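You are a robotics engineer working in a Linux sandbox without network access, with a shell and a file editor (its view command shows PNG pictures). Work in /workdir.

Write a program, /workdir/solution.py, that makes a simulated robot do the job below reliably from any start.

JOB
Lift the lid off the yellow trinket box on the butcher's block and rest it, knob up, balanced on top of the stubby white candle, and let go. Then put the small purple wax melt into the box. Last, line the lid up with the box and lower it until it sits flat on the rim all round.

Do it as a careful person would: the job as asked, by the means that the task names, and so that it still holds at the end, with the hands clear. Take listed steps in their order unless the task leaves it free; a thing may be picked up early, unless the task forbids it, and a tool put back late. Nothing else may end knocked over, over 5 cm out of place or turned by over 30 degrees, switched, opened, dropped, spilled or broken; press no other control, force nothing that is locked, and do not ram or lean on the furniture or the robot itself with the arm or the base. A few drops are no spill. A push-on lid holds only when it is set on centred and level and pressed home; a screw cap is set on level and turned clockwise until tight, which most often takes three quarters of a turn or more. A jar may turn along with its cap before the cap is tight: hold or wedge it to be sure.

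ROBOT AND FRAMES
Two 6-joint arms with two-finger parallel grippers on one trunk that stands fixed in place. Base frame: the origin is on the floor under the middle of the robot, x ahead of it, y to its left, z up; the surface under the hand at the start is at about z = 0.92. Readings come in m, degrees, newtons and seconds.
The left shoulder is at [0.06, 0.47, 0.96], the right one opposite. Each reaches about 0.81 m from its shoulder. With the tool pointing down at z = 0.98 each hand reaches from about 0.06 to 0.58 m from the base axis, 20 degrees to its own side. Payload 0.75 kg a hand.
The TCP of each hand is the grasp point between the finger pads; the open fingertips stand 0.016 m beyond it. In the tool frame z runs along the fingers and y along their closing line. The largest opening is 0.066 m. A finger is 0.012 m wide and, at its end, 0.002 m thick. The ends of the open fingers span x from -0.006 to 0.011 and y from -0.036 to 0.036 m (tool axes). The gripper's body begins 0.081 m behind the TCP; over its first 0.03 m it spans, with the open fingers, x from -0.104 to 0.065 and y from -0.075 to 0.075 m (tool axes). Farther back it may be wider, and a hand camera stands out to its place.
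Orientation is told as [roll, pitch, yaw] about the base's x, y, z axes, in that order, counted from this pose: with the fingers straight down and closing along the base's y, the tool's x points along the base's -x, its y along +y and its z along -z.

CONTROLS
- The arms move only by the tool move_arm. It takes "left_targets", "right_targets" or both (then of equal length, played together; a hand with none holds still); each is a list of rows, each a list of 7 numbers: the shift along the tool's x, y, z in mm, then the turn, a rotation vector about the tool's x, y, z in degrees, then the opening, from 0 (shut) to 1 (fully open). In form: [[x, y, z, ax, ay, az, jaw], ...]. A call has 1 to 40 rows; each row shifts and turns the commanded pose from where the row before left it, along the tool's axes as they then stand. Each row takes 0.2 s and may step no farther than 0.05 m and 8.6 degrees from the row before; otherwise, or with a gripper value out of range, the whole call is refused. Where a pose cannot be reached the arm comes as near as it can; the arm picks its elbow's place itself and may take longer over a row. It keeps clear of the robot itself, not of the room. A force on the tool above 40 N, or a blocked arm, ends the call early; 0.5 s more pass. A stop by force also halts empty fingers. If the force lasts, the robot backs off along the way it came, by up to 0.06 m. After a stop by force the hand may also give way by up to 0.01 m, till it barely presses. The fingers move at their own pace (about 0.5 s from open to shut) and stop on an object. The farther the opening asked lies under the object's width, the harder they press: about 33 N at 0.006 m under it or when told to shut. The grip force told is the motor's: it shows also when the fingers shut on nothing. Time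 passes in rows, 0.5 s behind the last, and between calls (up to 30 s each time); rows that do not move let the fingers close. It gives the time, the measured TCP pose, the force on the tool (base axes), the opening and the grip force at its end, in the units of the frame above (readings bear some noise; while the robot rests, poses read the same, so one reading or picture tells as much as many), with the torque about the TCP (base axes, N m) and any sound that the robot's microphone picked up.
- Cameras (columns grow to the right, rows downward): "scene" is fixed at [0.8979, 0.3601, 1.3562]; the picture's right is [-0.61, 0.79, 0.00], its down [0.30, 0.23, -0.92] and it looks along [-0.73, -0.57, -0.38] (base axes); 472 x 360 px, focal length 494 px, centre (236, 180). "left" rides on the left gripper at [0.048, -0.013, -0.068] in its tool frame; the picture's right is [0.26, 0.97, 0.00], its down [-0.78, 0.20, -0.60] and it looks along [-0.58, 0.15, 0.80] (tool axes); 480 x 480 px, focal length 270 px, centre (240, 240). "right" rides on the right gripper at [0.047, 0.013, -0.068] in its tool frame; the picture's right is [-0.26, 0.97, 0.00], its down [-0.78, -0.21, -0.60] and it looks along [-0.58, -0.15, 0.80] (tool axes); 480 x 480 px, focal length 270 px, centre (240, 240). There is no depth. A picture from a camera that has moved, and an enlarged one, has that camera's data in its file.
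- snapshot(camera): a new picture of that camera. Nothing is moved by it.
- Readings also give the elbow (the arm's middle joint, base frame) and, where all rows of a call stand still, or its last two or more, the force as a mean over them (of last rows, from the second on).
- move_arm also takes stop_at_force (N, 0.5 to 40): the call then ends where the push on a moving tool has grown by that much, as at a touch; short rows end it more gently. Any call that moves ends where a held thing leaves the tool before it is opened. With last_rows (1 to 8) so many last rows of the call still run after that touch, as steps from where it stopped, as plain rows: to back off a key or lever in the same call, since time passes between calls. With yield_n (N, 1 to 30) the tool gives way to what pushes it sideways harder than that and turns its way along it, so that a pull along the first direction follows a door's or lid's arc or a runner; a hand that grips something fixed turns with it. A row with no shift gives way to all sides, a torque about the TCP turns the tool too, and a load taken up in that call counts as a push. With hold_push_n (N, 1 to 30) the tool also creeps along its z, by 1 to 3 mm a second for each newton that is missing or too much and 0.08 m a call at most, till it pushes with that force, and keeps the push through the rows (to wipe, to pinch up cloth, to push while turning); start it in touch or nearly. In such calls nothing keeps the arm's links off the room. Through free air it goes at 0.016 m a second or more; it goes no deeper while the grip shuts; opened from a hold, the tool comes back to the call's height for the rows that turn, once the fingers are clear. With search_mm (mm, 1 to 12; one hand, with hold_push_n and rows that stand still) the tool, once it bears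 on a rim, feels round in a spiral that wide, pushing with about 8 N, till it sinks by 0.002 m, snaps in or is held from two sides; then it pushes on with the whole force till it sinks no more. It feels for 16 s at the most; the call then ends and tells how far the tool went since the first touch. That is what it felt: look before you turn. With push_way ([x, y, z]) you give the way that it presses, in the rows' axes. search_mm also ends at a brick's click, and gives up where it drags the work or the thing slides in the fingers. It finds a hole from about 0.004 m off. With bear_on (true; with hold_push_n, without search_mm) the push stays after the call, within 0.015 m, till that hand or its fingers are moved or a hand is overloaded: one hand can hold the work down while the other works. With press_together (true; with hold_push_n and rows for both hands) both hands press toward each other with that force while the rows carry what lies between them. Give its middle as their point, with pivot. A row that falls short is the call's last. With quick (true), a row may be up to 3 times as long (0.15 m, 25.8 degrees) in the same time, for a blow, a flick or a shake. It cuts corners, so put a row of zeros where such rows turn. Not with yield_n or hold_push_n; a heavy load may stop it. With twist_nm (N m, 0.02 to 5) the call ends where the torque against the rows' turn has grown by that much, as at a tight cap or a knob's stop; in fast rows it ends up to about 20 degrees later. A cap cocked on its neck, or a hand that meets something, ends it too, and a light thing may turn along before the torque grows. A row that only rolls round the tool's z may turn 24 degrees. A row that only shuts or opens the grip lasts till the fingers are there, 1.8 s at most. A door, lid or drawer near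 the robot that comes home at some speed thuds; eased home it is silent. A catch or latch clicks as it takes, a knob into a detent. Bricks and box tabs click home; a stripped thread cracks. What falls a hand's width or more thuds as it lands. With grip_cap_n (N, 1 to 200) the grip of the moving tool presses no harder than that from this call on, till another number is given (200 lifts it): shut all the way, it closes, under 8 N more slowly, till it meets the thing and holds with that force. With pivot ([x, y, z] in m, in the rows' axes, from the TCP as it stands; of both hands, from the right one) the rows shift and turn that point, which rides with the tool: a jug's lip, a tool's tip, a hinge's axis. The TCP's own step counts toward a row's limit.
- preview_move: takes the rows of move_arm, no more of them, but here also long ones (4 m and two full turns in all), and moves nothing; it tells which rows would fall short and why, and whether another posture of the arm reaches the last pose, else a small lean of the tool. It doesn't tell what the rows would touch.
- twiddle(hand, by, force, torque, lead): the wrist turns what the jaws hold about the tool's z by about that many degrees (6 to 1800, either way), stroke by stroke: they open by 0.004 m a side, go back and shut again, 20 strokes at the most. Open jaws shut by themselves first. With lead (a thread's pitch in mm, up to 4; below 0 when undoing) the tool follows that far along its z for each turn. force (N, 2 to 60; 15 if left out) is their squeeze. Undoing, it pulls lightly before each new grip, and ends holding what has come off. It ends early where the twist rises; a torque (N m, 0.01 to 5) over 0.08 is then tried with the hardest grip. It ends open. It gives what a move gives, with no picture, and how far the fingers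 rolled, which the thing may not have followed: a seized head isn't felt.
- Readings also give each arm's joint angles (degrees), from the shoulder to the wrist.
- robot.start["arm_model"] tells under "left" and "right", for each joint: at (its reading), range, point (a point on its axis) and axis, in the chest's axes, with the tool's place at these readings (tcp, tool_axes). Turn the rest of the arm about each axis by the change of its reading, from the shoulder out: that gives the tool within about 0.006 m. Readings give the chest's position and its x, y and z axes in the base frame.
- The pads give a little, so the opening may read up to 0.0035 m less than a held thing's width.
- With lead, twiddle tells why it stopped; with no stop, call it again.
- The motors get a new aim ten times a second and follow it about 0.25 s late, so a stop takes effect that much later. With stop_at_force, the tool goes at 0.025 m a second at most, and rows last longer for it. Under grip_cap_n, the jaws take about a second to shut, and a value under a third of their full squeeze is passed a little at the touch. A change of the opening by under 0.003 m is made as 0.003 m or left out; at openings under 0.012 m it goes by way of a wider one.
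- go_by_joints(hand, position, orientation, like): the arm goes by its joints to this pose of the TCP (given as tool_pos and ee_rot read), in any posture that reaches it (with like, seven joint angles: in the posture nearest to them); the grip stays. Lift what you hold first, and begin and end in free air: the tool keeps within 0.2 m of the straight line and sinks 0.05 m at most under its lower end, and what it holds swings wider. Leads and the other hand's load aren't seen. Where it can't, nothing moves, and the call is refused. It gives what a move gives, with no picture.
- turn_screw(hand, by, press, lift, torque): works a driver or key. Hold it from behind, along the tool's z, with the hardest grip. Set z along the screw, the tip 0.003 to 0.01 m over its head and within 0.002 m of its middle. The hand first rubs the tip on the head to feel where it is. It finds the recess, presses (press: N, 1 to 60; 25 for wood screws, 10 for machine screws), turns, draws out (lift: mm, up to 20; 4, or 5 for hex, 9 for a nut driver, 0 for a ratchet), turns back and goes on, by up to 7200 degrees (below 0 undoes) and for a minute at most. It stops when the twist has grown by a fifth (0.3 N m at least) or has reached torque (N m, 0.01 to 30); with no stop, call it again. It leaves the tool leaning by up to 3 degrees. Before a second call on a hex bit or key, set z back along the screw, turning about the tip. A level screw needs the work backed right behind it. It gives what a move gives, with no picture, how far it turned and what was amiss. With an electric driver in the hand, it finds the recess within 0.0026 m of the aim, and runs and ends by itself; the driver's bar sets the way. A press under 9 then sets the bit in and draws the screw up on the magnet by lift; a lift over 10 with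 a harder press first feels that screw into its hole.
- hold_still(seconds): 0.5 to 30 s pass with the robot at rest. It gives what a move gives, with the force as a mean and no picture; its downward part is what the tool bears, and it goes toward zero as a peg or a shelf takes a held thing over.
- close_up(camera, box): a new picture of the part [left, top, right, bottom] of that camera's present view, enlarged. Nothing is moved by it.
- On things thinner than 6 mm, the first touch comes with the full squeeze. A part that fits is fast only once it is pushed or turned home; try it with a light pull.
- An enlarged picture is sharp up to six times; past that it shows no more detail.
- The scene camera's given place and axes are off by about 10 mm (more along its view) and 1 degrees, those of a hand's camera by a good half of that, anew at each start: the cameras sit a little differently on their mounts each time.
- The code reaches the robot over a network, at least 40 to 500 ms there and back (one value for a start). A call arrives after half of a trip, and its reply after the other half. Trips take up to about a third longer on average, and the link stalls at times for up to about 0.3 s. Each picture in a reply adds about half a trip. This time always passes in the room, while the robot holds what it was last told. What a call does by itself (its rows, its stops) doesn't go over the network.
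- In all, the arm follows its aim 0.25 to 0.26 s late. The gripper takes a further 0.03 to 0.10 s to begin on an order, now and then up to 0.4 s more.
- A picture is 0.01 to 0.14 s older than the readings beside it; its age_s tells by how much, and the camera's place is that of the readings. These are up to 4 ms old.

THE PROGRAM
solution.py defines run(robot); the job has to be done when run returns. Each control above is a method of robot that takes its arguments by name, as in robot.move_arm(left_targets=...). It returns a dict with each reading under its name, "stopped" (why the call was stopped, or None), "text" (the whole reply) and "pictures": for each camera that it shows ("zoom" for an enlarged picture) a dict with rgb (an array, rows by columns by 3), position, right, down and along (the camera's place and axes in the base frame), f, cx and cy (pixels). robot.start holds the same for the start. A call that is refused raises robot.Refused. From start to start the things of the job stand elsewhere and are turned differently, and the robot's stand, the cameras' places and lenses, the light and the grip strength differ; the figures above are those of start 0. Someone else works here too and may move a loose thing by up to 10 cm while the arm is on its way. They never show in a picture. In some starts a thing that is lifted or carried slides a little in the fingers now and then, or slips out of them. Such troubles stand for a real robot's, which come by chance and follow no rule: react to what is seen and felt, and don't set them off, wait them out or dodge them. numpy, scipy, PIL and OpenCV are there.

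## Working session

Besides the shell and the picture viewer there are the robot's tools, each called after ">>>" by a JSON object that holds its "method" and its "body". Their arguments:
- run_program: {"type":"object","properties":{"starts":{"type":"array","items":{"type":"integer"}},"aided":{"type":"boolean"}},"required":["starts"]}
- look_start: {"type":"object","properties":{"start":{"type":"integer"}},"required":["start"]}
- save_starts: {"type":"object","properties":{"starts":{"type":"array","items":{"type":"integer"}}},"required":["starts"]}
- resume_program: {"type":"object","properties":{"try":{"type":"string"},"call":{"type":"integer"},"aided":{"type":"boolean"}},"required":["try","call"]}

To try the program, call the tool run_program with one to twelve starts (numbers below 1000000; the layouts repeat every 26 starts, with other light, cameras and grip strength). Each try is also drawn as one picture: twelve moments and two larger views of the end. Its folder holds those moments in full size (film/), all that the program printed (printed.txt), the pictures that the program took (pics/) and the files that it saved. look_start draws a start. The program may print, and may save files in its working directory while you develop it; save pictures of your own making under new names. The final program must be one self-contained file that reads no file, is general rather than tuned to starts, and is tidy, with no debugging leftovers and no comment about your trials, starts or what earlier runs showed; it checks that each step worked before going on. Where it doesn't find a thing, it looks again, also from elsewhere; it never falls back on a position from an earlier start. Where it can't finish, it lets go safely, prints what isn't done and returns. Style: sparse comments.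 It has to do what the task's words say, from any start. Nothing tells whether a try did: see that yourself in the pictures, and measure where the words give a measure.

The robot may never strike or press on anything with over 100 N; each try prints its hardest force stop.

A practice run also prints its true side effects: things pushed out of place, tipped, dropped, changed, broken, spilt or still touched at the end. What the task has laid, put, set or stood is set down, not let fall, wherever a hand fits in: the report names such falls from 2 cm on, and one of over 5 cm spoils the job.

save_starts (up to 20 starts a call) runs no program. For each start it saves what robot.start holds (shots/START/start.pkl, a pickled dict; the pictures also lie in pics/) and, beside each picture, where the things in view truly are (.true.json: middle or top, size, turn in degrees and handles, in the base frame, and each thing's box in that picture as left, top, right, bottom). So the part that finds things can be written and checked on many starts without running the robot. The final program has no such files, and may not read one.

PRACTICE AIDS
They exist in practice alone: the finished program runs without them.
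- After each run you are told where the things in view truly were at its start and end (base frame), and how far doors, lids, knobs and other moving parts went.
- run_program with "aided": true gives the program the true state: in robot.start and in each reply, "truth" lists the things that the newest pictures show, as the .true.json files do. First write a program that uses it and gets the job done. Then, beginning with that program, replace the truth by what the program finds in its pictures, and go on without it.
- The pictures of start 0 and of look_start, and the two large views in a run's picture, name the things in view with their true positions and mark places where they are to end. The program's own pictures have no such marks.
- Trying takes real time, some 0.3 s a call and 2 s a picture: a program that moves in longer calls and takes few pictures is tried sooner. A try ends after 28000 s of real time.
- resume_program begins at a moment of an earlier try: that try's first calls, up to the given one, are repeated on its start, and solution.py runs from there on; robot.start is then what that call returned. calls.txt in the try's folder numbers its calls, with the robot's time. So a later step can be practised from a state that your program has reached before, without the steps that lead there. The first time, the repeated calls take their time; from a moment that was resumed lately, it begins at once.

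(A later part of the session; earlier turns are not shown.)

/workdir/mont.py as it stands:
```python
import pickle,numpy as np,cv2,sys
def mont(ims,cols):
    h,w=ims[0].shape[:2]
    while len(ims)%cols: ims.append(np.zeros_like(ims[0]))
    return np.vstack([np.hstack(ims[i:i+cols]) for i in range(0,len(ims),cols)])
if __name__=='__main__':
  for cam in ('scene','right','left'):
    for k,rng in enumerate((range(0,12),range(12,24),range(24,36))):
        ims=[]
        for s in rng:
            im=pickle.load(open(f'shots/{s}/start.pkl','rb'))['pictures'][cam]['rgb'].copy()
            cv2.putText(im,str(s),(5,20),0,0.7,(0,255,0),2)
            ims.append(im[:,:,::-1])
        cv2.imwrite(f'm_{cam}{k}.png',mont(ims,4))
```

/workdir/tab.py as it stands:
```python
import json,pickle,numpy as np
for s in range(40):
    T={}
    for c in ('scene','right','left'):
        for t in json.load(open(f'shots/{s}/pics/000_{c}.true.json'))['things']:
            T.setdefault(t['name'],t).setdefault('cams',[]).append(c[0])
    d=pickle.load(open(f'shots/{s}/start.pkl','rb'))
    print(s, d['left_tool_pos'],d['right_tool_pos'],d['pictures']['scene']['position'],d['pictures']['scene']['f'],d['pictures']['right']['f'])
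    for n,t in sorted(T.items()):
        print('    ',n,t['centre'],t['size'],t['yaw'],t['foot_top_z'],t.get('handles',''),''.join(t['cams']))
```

View /workdir/m_scene0.png

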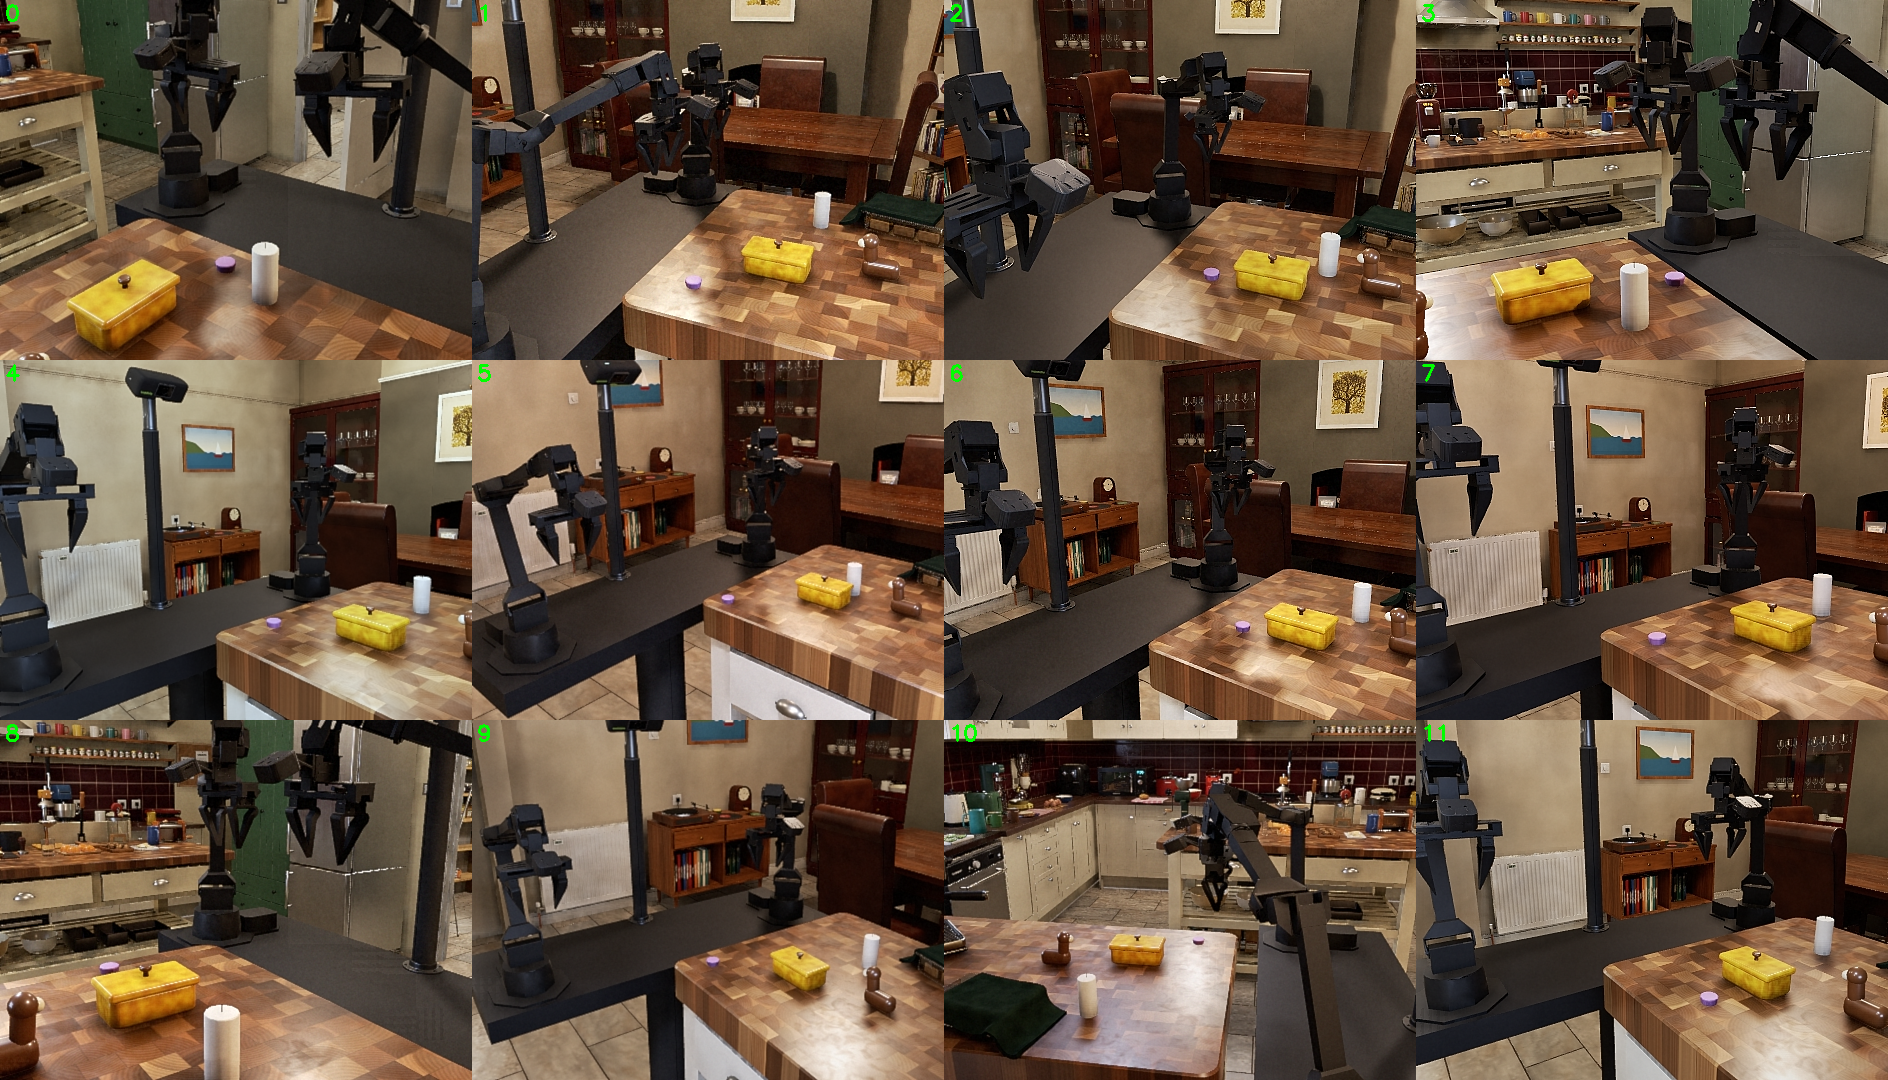

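View /workdir/m_left0.png

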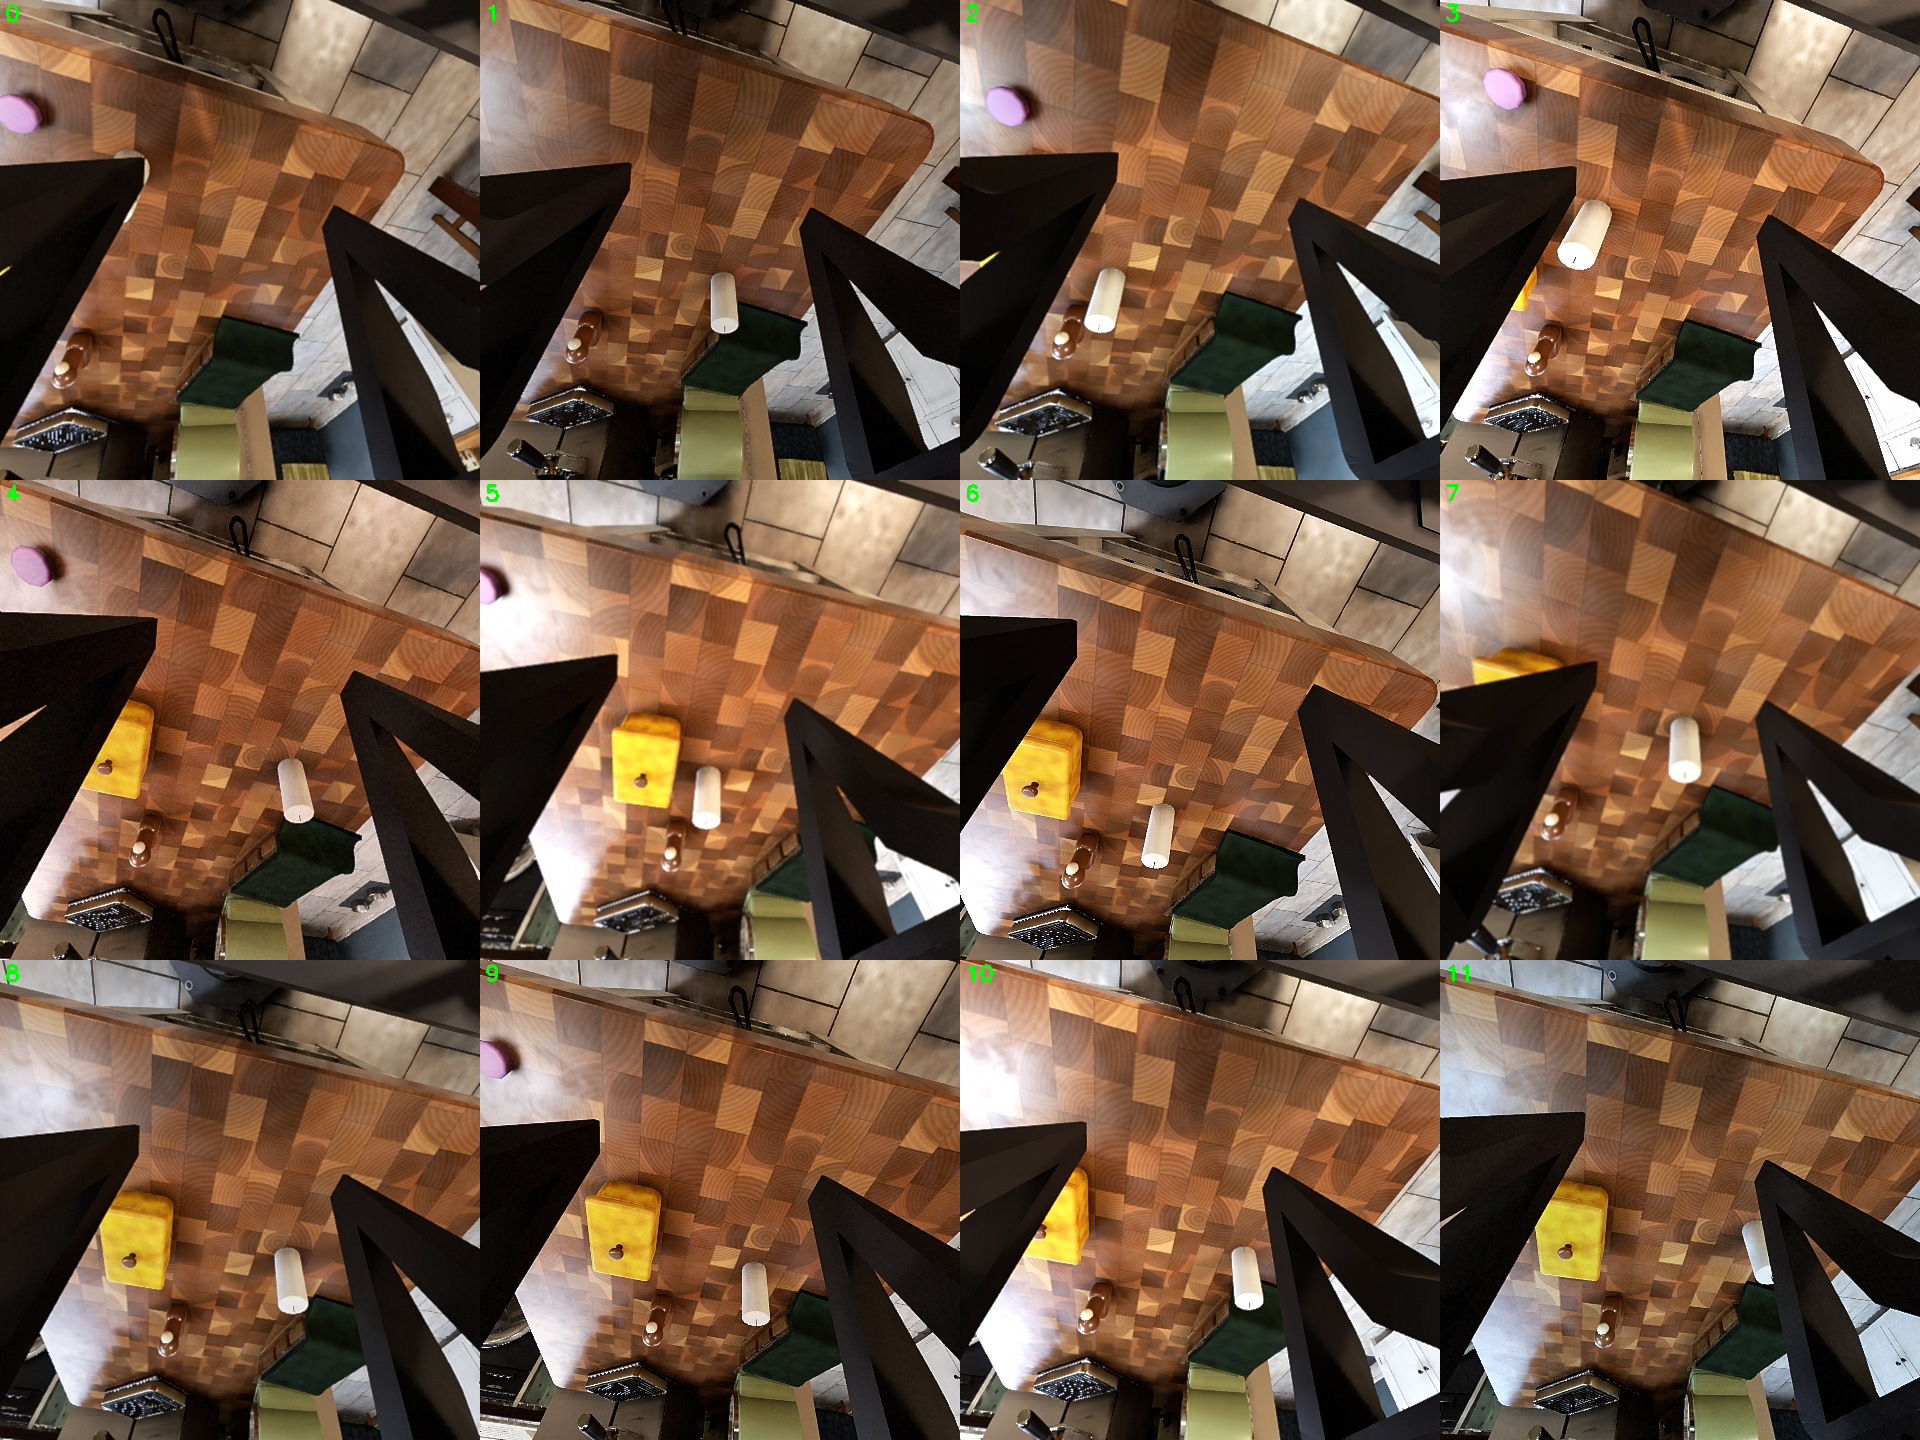

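```bash
cd /workdir; cat > solution.py <<'E'
import numpy as np, time, pickle
def show(tag, r):
    print('---', tag, 'pics', {k:(v['rgb'].shape, v['f'], v['cx'], v['cy'], v.get('age_s')) for k,v in r.get('pictures',{}).items()})
    print(r['text'])
def run(robot):
    print([k for k in robot.start]); print(robot.start.get('truth'))
    print([a for a in dir(robot) if not a.startswith('_')])
    r=robot.close_up(camera='scene', box=[60,245,190,360]); show('zoom',r)
    r=robot.close_up(camera='scene', box=[210,230,290,310]); show('zoom',r)
    r=robot.close_up(camera='scene', box=[105,262,145,302]); show('zoom',r)
    r=robot.close_up(camera='right', box=[300,130,400,230]); show('zoom',r)
    r=robot.move_arm(right_targets=[[0,0,0,0,0,0,1]]); show('still',r)
    print(list(r.keys()))
    for i in range(3):
        r=robot.move_arm(right_targets=[[-2,0,0,0,0,0,1]]); print(r['time_s'],r['right_tool_pos'],r['right_ee_rot'],r['right_joint angles'])
    r=robot.preview_move(right_targets=[[-250,66,150,0,0,0,1]]); show('preview',r)
    r=robot.move_arm(right_targets=[[-20,0,0,0,0,0,0.5]]*5); show('fwd',r)
    r=robot.snapshot(camera='right'); show('snap',r)
    r=robot.move_arm(right_targets=[[0,0,0,0,0,0,0]]*2); show('shut',r)
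    r=robot.snapshot(camera='right'); show('snap',r)
    r=robot.hold_still(seconds=1); show('hold',r)
E
```

```text
(no output)
```

>>> {"method": "run_program", "body": {"starts": [0], "aided": true}}

```text
start 0: the program ran to its end; ended at 13 s after 14 calls; force stops 0; side effects: none; picture: runs/003_start0/film.png
truly, at the start (base frame, m): trinket box lid middle [0.54, -0.12, 0.972], turned 0.0 degrees; stubby candle middle [0.385, 0.004, 0.962], turned 115.0 degrees; lavender wax melt middle [0.355, -0.094, 0.927], turned 100.0 degrees; yellow trinket box middle [0.54, -0.12, 0.94], turned 0.0 degrees
truly, at the end (base frame, m): trinket box lid middle [0.54, -0.12, 0.972], turned 0.0 degrees; stubby candle middle [0.385, 0.004, 0.962], turned 115.0 degrees; lavender wax melt middle [0.355, -0.094, 0.927], turned 100.0 degrees; yellow trinket box middle [0.54, -0.12, 0.94], turned 0.0 degrees; dog figurine middle [0.734, -0.06, 0.966], turned 0.0 degrees
 0.0]
left_contact_force: [3.6, -7.5, 5.7]
left_ft_torque: [0.15, 0.16, -0.03]
left_gripper_width: 0.066
left_grip_force: 0.1
left_joint angles: [60.9, 29.9, 0.0, 29.3, -0.1, 121.6, 60.8]
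left_elbow: [0.1582, 0.2941, 1.1899]
right_tool_pos: [0.4056, -0.1859, 1.1492]
right_ee_rot: [-0.1, 0.2, 0.1]
right_contact_force: [-17.9, -13.3, -15.1]
right_ft_torque: [0.19, -0.17, -0.04]
right_gripper_width: 0.033
right_grip_force: 0.1
right_joint angles: [39.4, 26.4, 0.0, 34.3, 0.1, 119.5, 39.3]
right_elbow: [0.2039, -0.352, 1.202]
right joints allow a turn about the tool's z of: [130.0, -210.0]
chest position: [-0.0, -0.0001, 0.9603]
chest axes: [[1.0, 0.0, 0.0], [0.0, 1.0, 0.0], [0.0, 0.0, 1.0]]
--- snap pics {'right': ((480, 480, 3), 269.8, 240.0, 240.0, 0.097)}
taken
--- shut pics {}
time_s: 10.5
left_tool_pos: [0.2821, 0.0723, 1.1446]
left_ee_rot: [0.8, 0.3, 0.0]
left_contact_force: [4.0, -5.3, 4.9]
left_mean force: [3.87, -6.61, 5.16]
left_ft_torque: [0.14, 0.12, 0.0]
left_gripper_width: 0.066
left_grip_force: 0.0
left_joint angles: [60.9, 29.9, 0.0, 29.3, -0.1, 121.6, 60.8]
left_elbow: [0.1579, 0.294, 1.191]
right_tool_pos: [0.4071, -0.1855, 1.1497]
right_ee_rot: [-0.3, 0.3, 0.1]
right_contact_force: [-6.8, -5.9, -4.4]
right_mean force: [-17.65, -13.56, -15.66]
right_ft_torque: [0.01, -0.01, -0.02]
right_gripper_width: 0.0
right_grip_force: 25.6
right_joint angles: [39.3, 27.4, 0.0, 32.5, 0.1, 120.6, 39.2]
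right_elbow: [0.2078, -0.349, 1.1989]
right joints allow a turn about the tool's z of: [130.0, -210.0]
chest position: [-0.0, -0.0001, 0.9603]
chest axes: [[1.0, 0.0, 0.0], [0.0, 1.0, 0.0], [0.0, 0.0, 1.0]]
--- snap pics {'right': ((480, 480, 3), 269.8, 240.0, 240.0, 0.125)}
taken
--- hold pics {}
time_s: 12.8
left_tool_pos: [0.282, 0.0723, 1.1446]
left_ee_rot: [0.8, 0.3, 0.0]
left_contact_force: [3.5, -5.1, 4.2]
left_mean force: [3.21, -5.05, 4.36]
left_ft_torque: [0.12, 0.08, 0.02]
left_gripper_width: 0.066
left_grip_force: 0.1
left_joint angles: [60.9, 29.8, 0.0, 29.4, -0.1, 121.6, 60.8]
left_elbow: [0.1579, 0.294, 1.191]
right_tool_pos: [0.4072, -0.1855, 1.1493]
right_ee_rot: [-0.3, 0.4, 0.1]
right_contact_force: [-2.0, -1.2, 0.8]
right_mean force: [-2.27, -1.16, 0.89]
right_ft_torque: [-0.11, 0.12, -0.04]
right_gripper_width: 0.0
right_grip_force: 25.8
right_joint angles: [39.3, 27.4, 0.0, 32.5, 0.1, 120.6, 39.2]
right_elbow: [0.2078, -0.349, 1.1989]
chest position: [-0.0, -0.0001, 0.9603]
chest axes: [[1.0, 0.0, 0.0], [0.0, 1.0, 0.0], [0.0, 0.0, 1.0]]
```

```bash
cd /workdir/runs/003_start0; ls -R . | head -40; cat calls.txt; grep -v '^left_\|^chest' printed.txt | head -90 | cut -c1-400
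```

```text
.:
calls.txt
film
film.png
pics
printed.txt
solution.py

./film:
00_0s.png
01_0s.png
02_5s.png
03_5s.png
04_5s.png
05_5s.png
06_10s.png
07_10s.png
08_10s.png
09_10s.png
10_13s.png
11_13s.png

./pics:
000_left.json
000_left.png
000_right.json
000_right.png
000_scene.json
000_scene.png
001_zoom.json
001_zoom.png
002_zoom.json
002_zoom.png
003_zoom.json
003_zoom.png
004_zoom.json
004_zoom.png
012_right.json
012_right.png
015_right.json
1 0.2 s close_up
2 0.7 s close_up
3 1.2 s close_up
4 1.8 s close_up
5 3.0 s move_arm
6 4.0 s move_arm
7 5.1 s move_arm
8 6.1 s move_arm
9 6.5 s preview_move
10 8.3 s move_arm
11 8.7 s snapshot
12 10.5 s move_arm
13 10.8 s snapshot
14 12.8 s hold_still
['stopped', 'text', 'time_s', 'left_tool_pos', 'left_ee_rot', 'left_contact_force', 'left_ft_torque', 'left_gripper_width', 'left_grip_force', 'left_joint angles', 'left_elbow', 'right_tool_pos', 'right_ee_rot', 'right_contact_force', 'right_ft_torque', 'right_gripper_width', 'right_grip_force', 'right_joint angles', 'right_elbow', 'chest position', 'chest axes', 'truth', 'pictures', 'arm_model']
[{'name': 'trinket box lid', 'centre': [0.54, -0.12, 0.972], 'size': [0.136, 0.081, 0.035], 'yaw': 0.0, 'tilt': 0, 'foot_top_z': [0.955, 0.99], 'handles': [[0.54, -0.12, 0.987]]}, {'name': 'stubby candle', 'centre': [0.385, 0.004, 0.962], 'size': [0.038, 0.038, 0.085], 'yaw': 115.0, 'tilt': 0, 'foot_top_z': [0.92, 1.005]}, {'name': 'lavender wax melt', 'centre': [0.355, -0.094, 0.927], 'size': [0.
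['Refused', 'start']
--- zoom pics {'zoom': ((360, 472, 3), 1548.1, 583.5, -203.5, 0.122)}
3.13 times; it has an f, cx and cy of its own
--- zoom pics {'zoom': ((360, 472, 3), 2225.5, 173.0, -225.0, 0.131)}
4.50 times; it has an f, cx and cy of its own
--- zoom pics {'zoom': ((360, 472, 3), 4450.9, 1235.0, -738.0, 0.11)}
9.00 times; it has an f, cx and cy of its own
--- zoom pics {'zoom': ((480, 480, 3), 1295.1, -288.0, 528.0, 0.124)}
4.80 times; it has an f, cx and cy of its own
--- still pics {}
time_s: 3.0
right_tool_pos: [0.3019, -0.1863, 1.147]
right_ee_rot: [-0.5, 0.2, 0.0]
right_contact_force: [1.8, -0.1, 1.9]
right_mean force: [1.54, 1.07, 1.7]
right_ft_torque: [0.05, 0.09, 0.03]
right_gripper_width: 0.066
right_grip_force: 0.0
right_joint angles: [49.7, 5.9, 0.0, 65.8, -0.2, 108.9, 49.6]
right_elbow: [0.1178, -0.401, 1.2522]
right joints allow a turn about the tool's z of: [120.0, -220.0]
['stopped', 'text', 'time_s', 'left_tool_pos', 'left_ee_rot', 'left_contact_force', 'left_mean force', 'left_ft_torque', 'left_gripper_width', 'left_grip_force', 'left_joint angles', 'left_elbow', 'right_tool_pos', 'right_ee_rot', 'right_contact_force', 'right_mean force', 'right_ft_torque', 'right_gripper_width', 'right_grip_force', 'right_joint angles', 'right_elbow', "right joints allow a turn 
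4.0 [0.3017, -0.1863, 1.1483] [-0.5, 0.1, 0.0] [49.7, 5.9, 0.0, 65.5, -0.2, 109.0, 49.6]
5.1 [0.3027, -0.187, 1.1482] [-0.4, 0.1, 0.0] [49.5, 5.9, 0.0, 65.5, -0.2, 109.0, 49.4]
6.1 [0.3054, -0.1869, 1.1496] [-0.3, 0.0, 0.0] [49.2, 6.3, 0.0, 64.7, -0.2, 109.3, 49.1]
--- preview pics {}
right hand would fall short: row 1 (row 1: the arm is stretched; short by 0.088 m and 0.0 degrees; no clear posture reaches the last pose from here; it does with the tool turned by [21.0, -21.0, 0.0] degrees about the base axes)
--- fwd pics {}
time_s: 8.3
right_tool_pos: [0.4056, -0.1859, 1.1492]
right_ee_rot: [-0.1, 0.2, 0.1]
right_contact_force: [-17.9, -13.3, -15.1]
right_ft_torque: [0.19, -0.17, -0.04]
right_gripper_width: 0.033
right_grip_force: 0.1
right_joint angles: [39.4, 26.4, 0.0, 34.3, 0.1, 119.5, 39.3]
right_elbow: [0.2039, -0.352, 1.202]
right joints allow a turn about the tool's z of: [130.0, -210.0]
--- snap pics {'right': ((480, 480, 3), 269.8, 240.0, 240.0, 0.097)}
taken
--- shut pics {}
time_s: 10.5
right_tool_pos: [0.4071, -0.1855, 1.1497]
right_ee_rot: [-0.3, 0.3, 0.1]
right_contact_force: [-6.8, -5.9, -4.4]
right_mean force: [-17.65, -13.56, -15.66]
right_ft_torque: [0.01, -0.01, -0.02]
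right_gripper_width: 0.0
right_grip_force: 25.6
right_joint angles: [39.3, 27.4, 0.0, 32.5, 0.1, 120.6, 39.2]
right_elbow: [0.2078, -0.349, 1.1989]
right joints allow a turn about the tool's z of: [130.0, -210.0]
--- snap pics {'right': ((480, 480, 3), 269.8, 240.0, 240.0, 0.125)}
taken
--- hold pics {}
time_s: 12.8
right_tool_pos: [0.4072, -0.1855, 1.1493]
right_ee_rot: [-0.3, 0.4, 0.1]
right_contact_force: [-2.0, -1.2, 0.8]
right_mean force: [-2.27, -1.16, 0.89]
right_ft_torque: [-0.11, 0.12, -0.04]
right_gripper_width: 0.0
right_grip_force: 25.8
right_joint angles: [39.3, 27.4, 0.0, 32.5, 0.1, 120.6, 39.2]
right_elbow: [0.2078, -0.349, 1.1989]
```

```bash
cd /workdir/runs/003_start0/pics; ls; python3 -c "
import cv2,numpy as np,glob
a=[cv2.imread(f) for f in ['001_zoom.png','002_zoom.png','003_zoom.png']]
b=[cv2.imread(f)[:,:472] for f in ['004_zoom.png','012_right.png','015_right.png']]
cv2.imwrite('/workdir/v.png',np.vstack([np.hstack(a),np.hstack(b)]))"
```

```text
000_left.json
000_left.png
000_right.json
000_right.png
000_scene.json
000_scene.png
001_zoom.json
001_zoom.png
002_zoom.json
002_zoom.png
003_zoom.json
003_zoom.png
004_zoom.json
004_zoom.png
012_right.json
012_right.png
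015_right.json
015_right.png
```

View /workdir/v.png

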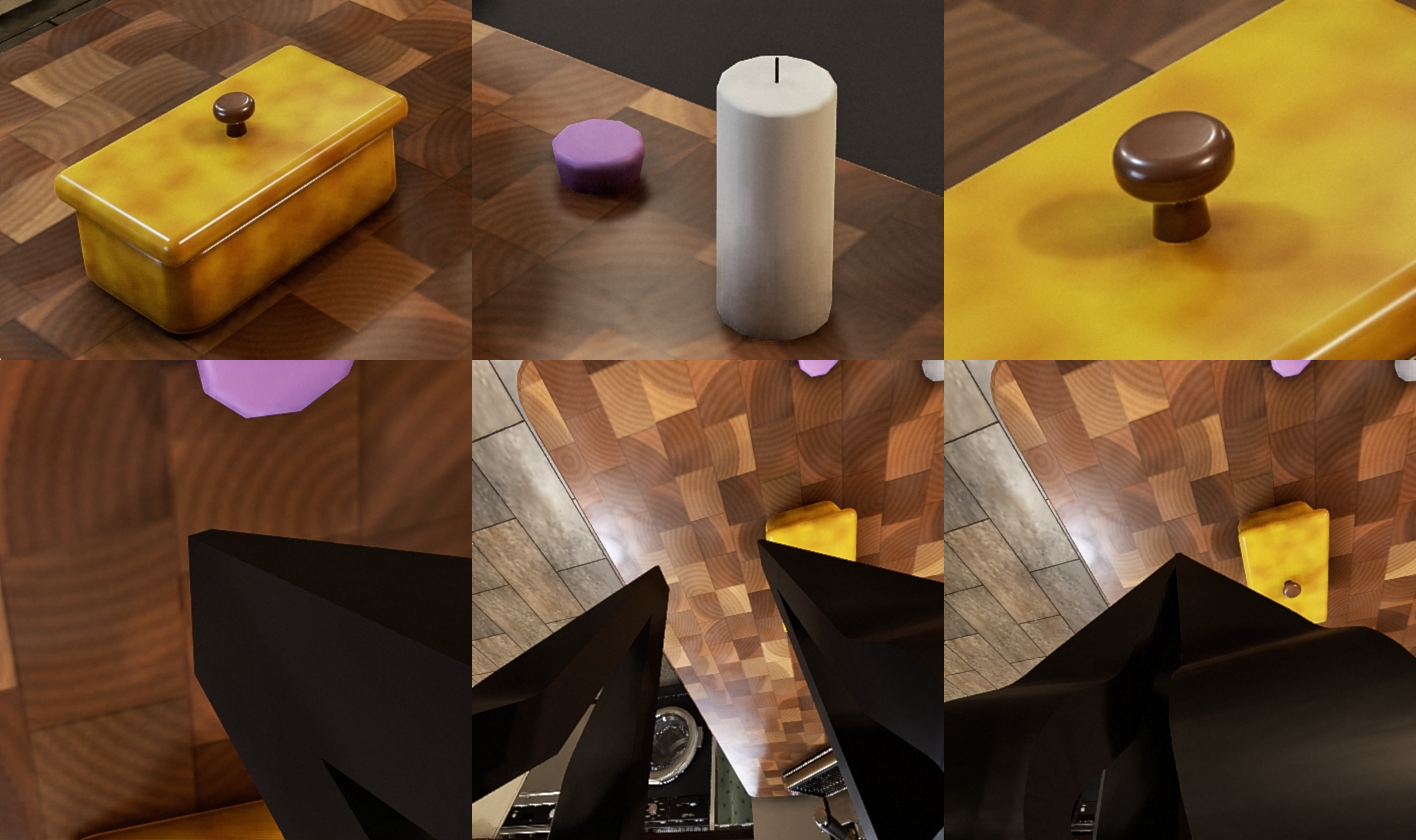

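```bash
mkdir -p /workdir/src /workdir/dev; cd /workdir; mv tab.py mont.py dev/; rm -f m_*.png; cat > src/kin.py <<'E'
import numpy as np
from scipy.spatial.transform import Rotation as Rot

DOWN = np.diag([-1.0, 1.0, -1.0])
UP = np.array([0.0, 0.0, 1.0])
JOINTS = [0, 1, 3, 4, 5, 6]

def rot(v):
    return Rot.from_rotvec(v).as_matrix()
def rotvec(R):
    return Rot.from_matrix(R).as_rotvec()
def pose(R, p):
    T = np.eye(4); T[:3, :3] = R; T[:3, 3] = p
    return T
def inv(T):
    return pose(T[:3, :3].T, -T[:3, :3].T @ T[:3, 3])
def read_pose(r, side):
    R = Rot.from_euler('xyz', r[side + '_ee_rot'], degrees=True).as_matrix() @ DOWN
    return pose(R, r[side + '_tool_pos'])
def cam_pose(p):
    R = np.column_stack([p['right'], p['down'], p['along']])
    u, _, vt = np.linalg.svd(R)
    return pose(u @ vt, p['position'])
def tool_rot(azimuth, tilt):
    return rot(UP * azimuth) @ rot([0, -tilt, 0]) @ DOWN

class Chain:
    def __init__(self, start, side):
        m = start['arm_model'][side]
        chest = np.array(start['chest position'])
        self.at = np.radians(m['at'])[JOINTS]
        self.axis = np.array(m['axis'])[JOINTS]
        self.axis /= np.linalg.norm(self.axis, axis=1)[:, None]
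        self.point = np.array(m['point'])[JOINTS] + chest
        self.range = np.radians(m['range'])[JOINTS]
        u, _, vt = np.linalg.svd(np.array(m['tool_axes']).T)
        self.home = pose(u @ vt, np.array(m['tcp']) + chest)
        self.shoulder = self.point[1]
    def fk(self, q, jac=False):
        T = np.eye(4); ax = []; pt = []
        for a, p, d in zip(self.axis, self.point, q - self.at):
            ax.append(T[:3, :3] @ a); pt.append(T[:3, :3] @ p + T[:3, 3])
            R = rot(a * d)
            T = T @ pose(R, p - R @ p)
        T = T @ self.home
        if not jac: return T
        ax = np.array(ax); pt = np.array(pt)
        return T, np.vstack([np.cross(ax, T[:3, 3] - pt).T, ax.T]), pt
    def ik(self, T, q=None):
        q = self.at.copy() if q is None else q.copy()
        for _ in range(60):
            F, J, _ = self.fk(q, True)
            e = np.r_[T[:3, 3] - F[:3, 3], 0.3 * rotvec(T[:3, :3] @ F[:3, :3].T)]
            if np.linalg.norm(e) < 1e-5: break
            J[3:] *= 0.3
            d = np.linalg.solve(J.T @ J + 1e-4 * np.eye(6), J.T @ e)
            q = np.clip(q + d * min(1, 0.3 / np.abs(d).max()), self.range[:, 0], self.range[:, 1])
        return q, np.linalg.norm(e)
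E
cat > dev/reach.py <<'E'
import sys; sys.path.insert(0,'src')
from kin import *
import pickle,json
np.set_printoptions(precision=3,suppress=True,linewidth=200)
d=pickle.load(open('shots/0/start.pkl','rb'))
C={s:Chain(d,s) for s in ('left','right')}
for s in C:
    print(s,np.linalg.norm(np.diff(C[s].point,axis=0),axis=1), np.linalg.norm(C[s].home[:3,3]-C[s].point[4]))
    print(inv(read_pose(d,s))@cam_pose(d['pictures'][s]))
    print(inv(read_pose(d,s))@C[s].home)
c=C['left']
for z in (0.935,0.99,1.05,1.1):
  for r in (0.35,0.45,0.5,0.55,0.6,0.65,0.7,0.74):
    o=[]
    for t in (0,15,30,40,50,60):
        az=-0.7
        T=pose(tool_rot(az,np.radians(t)),[0.06+r*np.cos(az),0.47+r*np.sin(az),z])
        q,e=c.ik(T)
        o.append('%4d/%4d/%4d'%tuple(np.degrees(q[[1,2,4]])) if e<1e-3 else '      --      ')
    print(z,r,' | '.join(o))
E
python3 dev/reach.py
```

```text
left [0.048 0.306 0.2   0.1   0.105] 0.19971932805815265
[[ 0.256 -0.775 -0.577  0.047]
 [ 0.967  0.205  0.152 -0.013]
 [ 0.    -0.597  0.802 -0.068]
 [ 0.     0.     0.     1.   ]]
[[ 1.    -0.001 -0.     0.   ]
 [ 0.001  1.    -0.    -0.   ]
 [ 0.     0.     1.    -0.   ]
 [ 0.     0.     0.     1.   ]]
right [0.048 0.306 0.2   0.1   0.105] 0.19980843325545616
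[[-0.256 -0.776 -0.576  0.048]
 [ 0.967 -0.205 -0.153  0.013]
 [ 0.001 -0.596  0.803 -0.068]
 [ 0.     0.     0.     1.   ]]
[[ 1.    -0.     0.001  0.   ]
 [ 0.     1.    -0.001 -0.   ]
 [-0.001  0.001  1.    -0.   ]
 [ 0.     0.     0.     1.   ]]
0.935 0.35    3/ 110/  66 |   -5/ 122/  47 |  -12/ 133/  28 |  -15/ 141/  13 |  -15/ 148/  -2 |  -13/ 154/ -20
0.935 0.45   20/  85/  73 |   12/ 100/  52 |    5/ 113/  31 |    2/ 121/  15 |    1/ 128/   0 |    3/ 134/ -17
0.935 0.5   30/  69/  79 |   20/  86/  57 |   13/ 101/  34 |   10/ 110/  18 |    9/ 117/   2 |   10/ 123/ -14
0.935 0.55   43/  46/  89 |   30/  70/  63 |   22/  88/  39 |   19/  97/  23 |   17/ 106/   6 |   17/ 112/ -10
0.935 0.6       --       |   43/  48/  73 |   32/  72/  45 |   27/  83/  28 |   25/  92/  11 |   25/  99/  -4
0.935 0.65       --       |       --       |   44/  51/  54 |   37/  66/  35 |   34/  77/  18 |   33/  85/   1
0.935 0.7       --       |       --       |       --       |   51/  40/  47 |   45/  57/  27 |   42/  68/   9
0.935 0.74       --       |       --       |       --       |       --       |   58/  31/  39 |   52/  49/  18
0.99 0.35    0/ 103/  76 |   -9/ 115/  58 |  -17/ 127/  40 |  -21/ 134/  26 |  -24/ 141/  12 |  -24/ 148/  -3
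0.99 0.45   18/  78/  83 |    8/  93/  62 |    1/ 107/  41 |   -2/ 115/  26 |   -4/ 123/  10 |   -5/ 130/  -5
0.99 0.5   29/  60/  89 |   18/  79/  66 |   10/  95/  44 |    6/ 104/  28 |    3/ 113/  12 |    3/ 120/  -3
0.99 0.55   45/  32/ 102 |   29/  62/  73 |   19/  82/  48 |   15/  92/  32 |   12/ 101/  16 |   11/ 108/   0
0.99 0.6       --       |   44/  35/  84 |   29/  65/  54 |   24/  78/  37 |   21/  88/  20 |   19/  96/   3
0.99 0.65       --       |       --       |   44/  40/  65 |   35/  59/  44 |   30/  72/  26 |   28/  81/   9
0.99 0.7       --       |       --       |       --       |   53/  27/  59 |   42/  51/  35 |   38/  64/  17
0.99 0.74       --       |       --       |       --       |       --       |       --       |   49/  43/  26
1.05 0.35   -1/  94/  87 |  -11/ 105/  70 |  -20/ 117/  52 |  -25/ 125/  39 |  -29/ 133/  25 |  -31/ 140/  11
1.05 0.45   18/  67/  94 |    7/  83/  73 |   -1/  98/  52 |   -5/ 107/  38 |   -9/ 116/  23 |  -11/ 123/   7
1.05 0.5   31/  46/ 102 |   17/  69/  77 |    8/  86/  55 |    3/  97/  39 |    0/ 106/  24 |   -2/ 114/   8
1.05 0.55       --       |   30/  49/  85 |   18/  72/  59 |   12/  84/  42 |    8/  94/  26 |    6/ 102/  10
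1.05 0.6       --       |       --       |   30/  53/  66 |   22/  69/  48 |   18/  80/  30 |   15/  90/  13
1.05 0.65       --       |       --       |       --       |   35/  47/  56 |   28/  63/  37 |   25/  75/  19
1.05 0.7       --       |       --       |       --       |       --       |   43/  38/  48 |   36/  56/  27
1.05 0.74       --       |       --       |       --       |       --       |       --       |   51/  29/  39
1.1 0.35   -1/  84/  97 |  -11/  96/  80 |  -20/ 108/  62 |  -26/ 116/  49 |  -30/ 124/  36 |  -34/ 132/  22
1.1 0.45   20/  54/ 105 |    8/  73/  83 |   -1/  89/  62 |   -7/  99/  47 |  -11/ 108/  32 |  -14/ 116/  17
1.1 0.5   40/  19/ 120 |   19/  56/  88 |    8/  77/  64 |    2/  88/  49 |   -2/  98/  33 |   -4/ 107/  17
1.1 0.55       --       |   36/  28/ 100 |   19/  61/  69 |   12/  75/  52 |    7/  86/  35 |    4/  96/  19
1.1 0.6       --       |       --       |   33/  37/  78 |   23/  58/  58 |   17/  72/  40 |   13/  83/  22
1.1 0.65       --       |       --       |       --       |   40/  29/  70 |   29/  53/  46 |   24/  67/  28
1.1 0.7       --       |       --       |       --       |       --       |       --       |   37/  45/  37
1.1 0.74       --       |       --       |       --       |       --       |       --       |       --      
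```

```bash
cd /workdir; cat > src/rec.py <<'E'
import pickle
class Rec:
    def __init__(self, robot):
        self._r = robot; self.start = robot.start; self.Refused = robot.Refused
        self._f = open('log.pkl', 'wb'); self._put('start', {}, robot.start)
    def _put(self, name, kw, r):
        pickle.dump((name, kw, r), self._f); self._f.flush()
    def __getattr__(self, name):
        def call(**kw):
            r = getattr(self._r, name)(**kw)
            self._put(name, kw, r)
            return r
        return call
E
cat > src/mv0.py <<'E'
class Arm:
    def __init__(self, robot, side):
        self.robot, self.side = robot, side
        self.chain = Chain(robot.start, side)
        self.r = robot.start
        self.aim = read_pose(robot.start, side)
        self.jaw = 1.0
    @property
    def T(self): return read_pose(self.r, self.side)
    def rows(self, A, B, step=0.03, turn=6):
        w = rotvec(A[:3, :3].T @ B[:3, :3]); d = B[:3, 3] - A[:3, 3]
        n = int(max(1, np.ceil(np.linalg.norm(d) / step), np.ceil(np.degrees(np.linalg.norm(w)) / turn)))
        return [[*(1000 * (A[:3, :3] @ rot(w * i / n)).T @ d / n), *np.degrees(w / n), self.jaw] for i in range(n)]
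    def go(self, B, step=0.03, rest=0, **kw):
        rows = self.rows(self.aim, B, step) + [[0] * 6 + [self.jaw]] * rest
        rows = [[float(x) for x in r] for r in rows]
        for i in range(0, len(rows), 40):
            self.r = self.robot.move_arm(**{self.side + '_targets': rows[i:i + 40]}, **kw)
        self.aim = B.copy()
        if self.r['stopped']: print('STOP', self.r['stopped'])
        return self.r
    def at(self, p, tilt, yaw=0):
        d = np.array(p) - self.chain.shoulder
        return pose(tool_rot(np.arctan2(d[1], d[0]) + np.radians(yaw), np.radians(tilt)), p)
E
cat > dev/e2.py <<'E'
def run(robot):
    robot = Rec(robot)
    np.set_printoptions(precision=2, suppress=True, linewidth=200)
    L, R = Arm(robot, 'left'), Arm(robot, 'right')
    R.go(pose(DOWN, [0.3, -0.47, 1.16]))
    def shot(T, **kw):
        L.go(T, rest=2, **kw)
        r = robot.snapshot(camera='left')
        E = inv(T) @ L.T
        print(L.r['time_s'], (L.T[:3, 3] - T[:3, 3]) * 1000, np.degrees(rotvec(E[:3, :3])), L.r['left_joint angles'], L.r['left_contact_force'])
    P = [([0.36,0.15,1.15],0,0),([0.42,0.12,1.12],10,0),([0.45,0.2,1.1],0,0),([0.45,0.2,1.1],0,30),([0.45,0.2,1.1],0,-30),([0.45,0.2,1.1],20,0),
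         ([0.5,0.25,1.08],20,0),([0.5,0.25,1.08],35,0),([0.47,0.05,1.08],35,0),([0.47,0.05,1.05],35,0),([0.47,0.05,1.05],45,0),([0.49,-0.03,1.05],45,0),([0.45,-0.07,1.05],45,0),
         ([0.47,0.05,1.05],45,0),([0.47,0.15,1.08],35,0),([0.47,0.05,1.05],35,0),([0.40,0.0,1.05],35,0),([0.47,0.05,1.05],35,0),([0.47,0.05,1.1],35,0),([0.47,0.05,1.05],35,0),
         ([0.47,0.05,1.05],35,15),([0.47,0.05,1.05],35,0),([0.47,0.05,1.05],35,-15),([0.47,0.05,1.05],35,0),([0.36,0.15,1.0],10,0),([0.36,0.15,1.0],30,0),([0.36,0.15,1.15],0,0)]
    for p, t, y in P: shot(L.at(p, t, y))
    T = L.at([0.47,0.05,1.05],35,0); shot(T)
    for d in ([1,0,0],[0,0,-1],[0,1,0]):
        for k in [1]*4+[-1]*8:
            T = T.copy(); T[:3,3] += np.array(d)*k*0.001
            shot(T)
E
cat src/kin.py src/rec.py src/mv0.py dev/e2.py > solution.py
```

```text
(no output)
```

>>> {"method": "run_program", "body": {"starts": [8], "aided": true}}

```text
start 8: the program ran to its end; ended at 153 s after 129 calls; force stops 0; side effects: none; picture: runs/004_start8/film.png
truly, at the start (base frame, m): trinket box lid middle [0.49, 0.03, 0.972], turned 0.0 degrees; stubby candle middle [0.497, 0.243, 0.962], turned 56.0 degrees; lavender wax melt middle [0.481, -0.147, 0.927], turned 81.0 degrees; yellow trinket box middle [0.49, 0.03, 0.94], turned 0.0 degrees
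truly, at the end (base frame, m): trinket box lid middle [0.49, 0.03, 0.972], turned 0.0 degrees; stubby candle middle [0.497, 0.243, 0.962], turned 56.0 degrees; lavender wax melt middle [0.481, -0.147, 0.927], turned 81.0 degrees; yellow trinket box middle [0.49, 0.03, 0.94], turned 0.0 degrees; dog figurine middle [0.684, 0.09, 0.966], turned 0.0 degrees; left block drawer middle [0.542, -0.015, 0.7], slid to 0.0 (shut 0.0, open 0.343)
truly, parts that move: left block drawer slides from 0 (shut) to 343 (open) mm: 0 at the start, 0 to 0 on the way, 0 at the end
0.1, 55.5, 0.1] [9.7, -9.6, 5.1]
104.9 [ 1.5 -0.2 -8.4] [ 0.15  1.2  -0.07] [45.9, 23.5, 0.0, 67.4, 0.1, 55.3, 0.1] [10.3, -10.6, 5.3]
107.0 [ 1.3 -0.2 -8.4] [ 0.15  1.1  -0.07] [45.9, 23.5, 0.0, 67.6, 0.1, 55.1, 0.1] [10.7, -10.5, 5.3]
109.0 [ 1.2 -0.1 -7.9] [ 0.15  1.1  -0.07] [45.9, 23.4, 0.0, 67.8, 0.1, 54.9, 0.1] [5.2, -5.0, 2.2]
111.2 [ 1.1 -0.5 -8. ] [ 0.15  1.   -0.07] [45.9, 23.4, 0.0, 68.1, 0.1, 54.6, 0.1] [10.1, -8.8, 5.3]
113.2 [ 1.  -0.6 -9. ] [ 0.15  1.   -0.07] [45.9, 23.4, 0.0, 68.1, 0.1, 54.6, 0.2] [1.4, -0.8, -3.1]
115.2 [ 0.8 -0.7 -9.7] [ 0.15  1.   -0.07] [45.9, 23.4, 0.0, 68.1, 0.1, 54.6, 0.2] [1.6, -0.9, -1.4]
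117.3 [  0.8  -0.8 -10.2] [ 0.15  1.   -0.07] [45.9, 23.4, 0.0, 68.1, 0.0, 54.6, 0.2] [1.1, -1.5, -2.4]
119.4 [  0.4  -0.4 -11.1] [ 0.15  1.2  -0.07] [45.9, 23.3, 0.0, 68.0, 0.0, 54.9, 0.2] [-2.0, 3.3, -4.7]
121.4 [  0.2   0.  -11.3] [ 0.15  1.3  -0.07] [45.9, 23.3, 0.0, 67.8, 0.0, 55.1, 0.2] [-3.7, 2.8, -5.7]
123.5 [  0.    0.1 -11.3] [ 0.15  1.3  -0.07] [45.9, 23.3, 0.0, 67.7, 0.0, 55.3, 0.2] [-5.2, 5.4, -7.6]
125.6 [  0.2   0.1 -11.3] [ 0.15  1.2  -0.07] [45.9, 23.3, 0.0, 67.5, 0.0, 55.5, 0.2] [-5.3, 6.0, -7.4]
127.6 [  0.1   0.  -10.7] [ 0.15  1.2  -0.07] [45.9, 23.3, 0.0, 67.3, 0.0, 55.7, 0.2] [-4.9, 6.5, -7.4]
129.7 [  0.1  -1.  -10.4] [ 0.15  1.1  -0.07] [45.9, 23.2, 0.0, 67.2, 0.0, 55.7, 0.2] [3.4, -3.5, -0.8]
131.7 [  0.1  -1.9 -10.2] [ 0.15  1.1  -0.07] [45.9, 23.2, 0.0, 67.2, 0.0, 55.7, 0.2] [3.4, -3.8, 0.1]
133.8 [ 0.5 -2.3 -9.5] [0.21 1.1  0.01] [45.9, 23.2, 0.0, 67.2, 0.1, 55.7, 0.1] [4.7, -6.0, 0.5]
135.9 [  1.   -2.5 -10.3] [ 0.15  1.2  -0.07] [45.8, 23.1, 0.0, 67.4, 0.2, 55.7, 0.0] [11.7, -12.7, 4.5]
137.9 [  0.5  -0.8 -11.5] [ 0.15  1.3  -0.07] [45.7, 23.1, 0.0, 67.6, 0.2, 55.7, -0.1] [10.9, -12.4, 4.9]
140.0 [  0.4   0.3 -11.4] [ 0.15  1.3  -0.07] [45.7, 23.1, 0.0, 67.7, 0.2, 55.6, -0.1] [4.2, -3.4, -1.0]
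142.1 [  0.7   1.1 -11. ] [ 0.15  1.3  -0.07] [45.7, 23.0, 0.0, 67.6, 0.2, 55.7, -0.1] [-1.4, 2.8, -4.1]
144.2 [ 1.   1.4 -8.1] [ 0.15  0.9  -0.07] [45.7, 23.0, 0.0, 67.2, 0.2, 55.7, 0.0] [-1.6, 3.4, -4.6]
146.3 [ 1.2  1.9 -5.9] [ 0.15  0.7  -0.07] [45.8, 23.0, 0.0, 66.9, 0.2, 55.8, 0.0] [-7.5, 10.1, -7.4]
148.5 [ 1.5  1.8 -3.9] [ 0.15  0.5  -0.07] [45.9, 23.0, 0.0, 66.6, 0.1, 55.9, 0.1] [-8.7, 10.1, -6.8]
150.6 [ 1.2  1.9 -2.1] [ 0.15  0.4  -0.07] [45.9, 23.1, 0.0, 66.3, 0.0, 56.1, 0.2] [-9.9, 11.5, -6.9]
152.7 [ 0.5  1.8 -2. ] [ 0.15  0.3  -0.07] [46.1, 23.1, 0.0, 66.2, -0.1, 56.1, 0.4] [-10.0, 12.6, -6.6]
```

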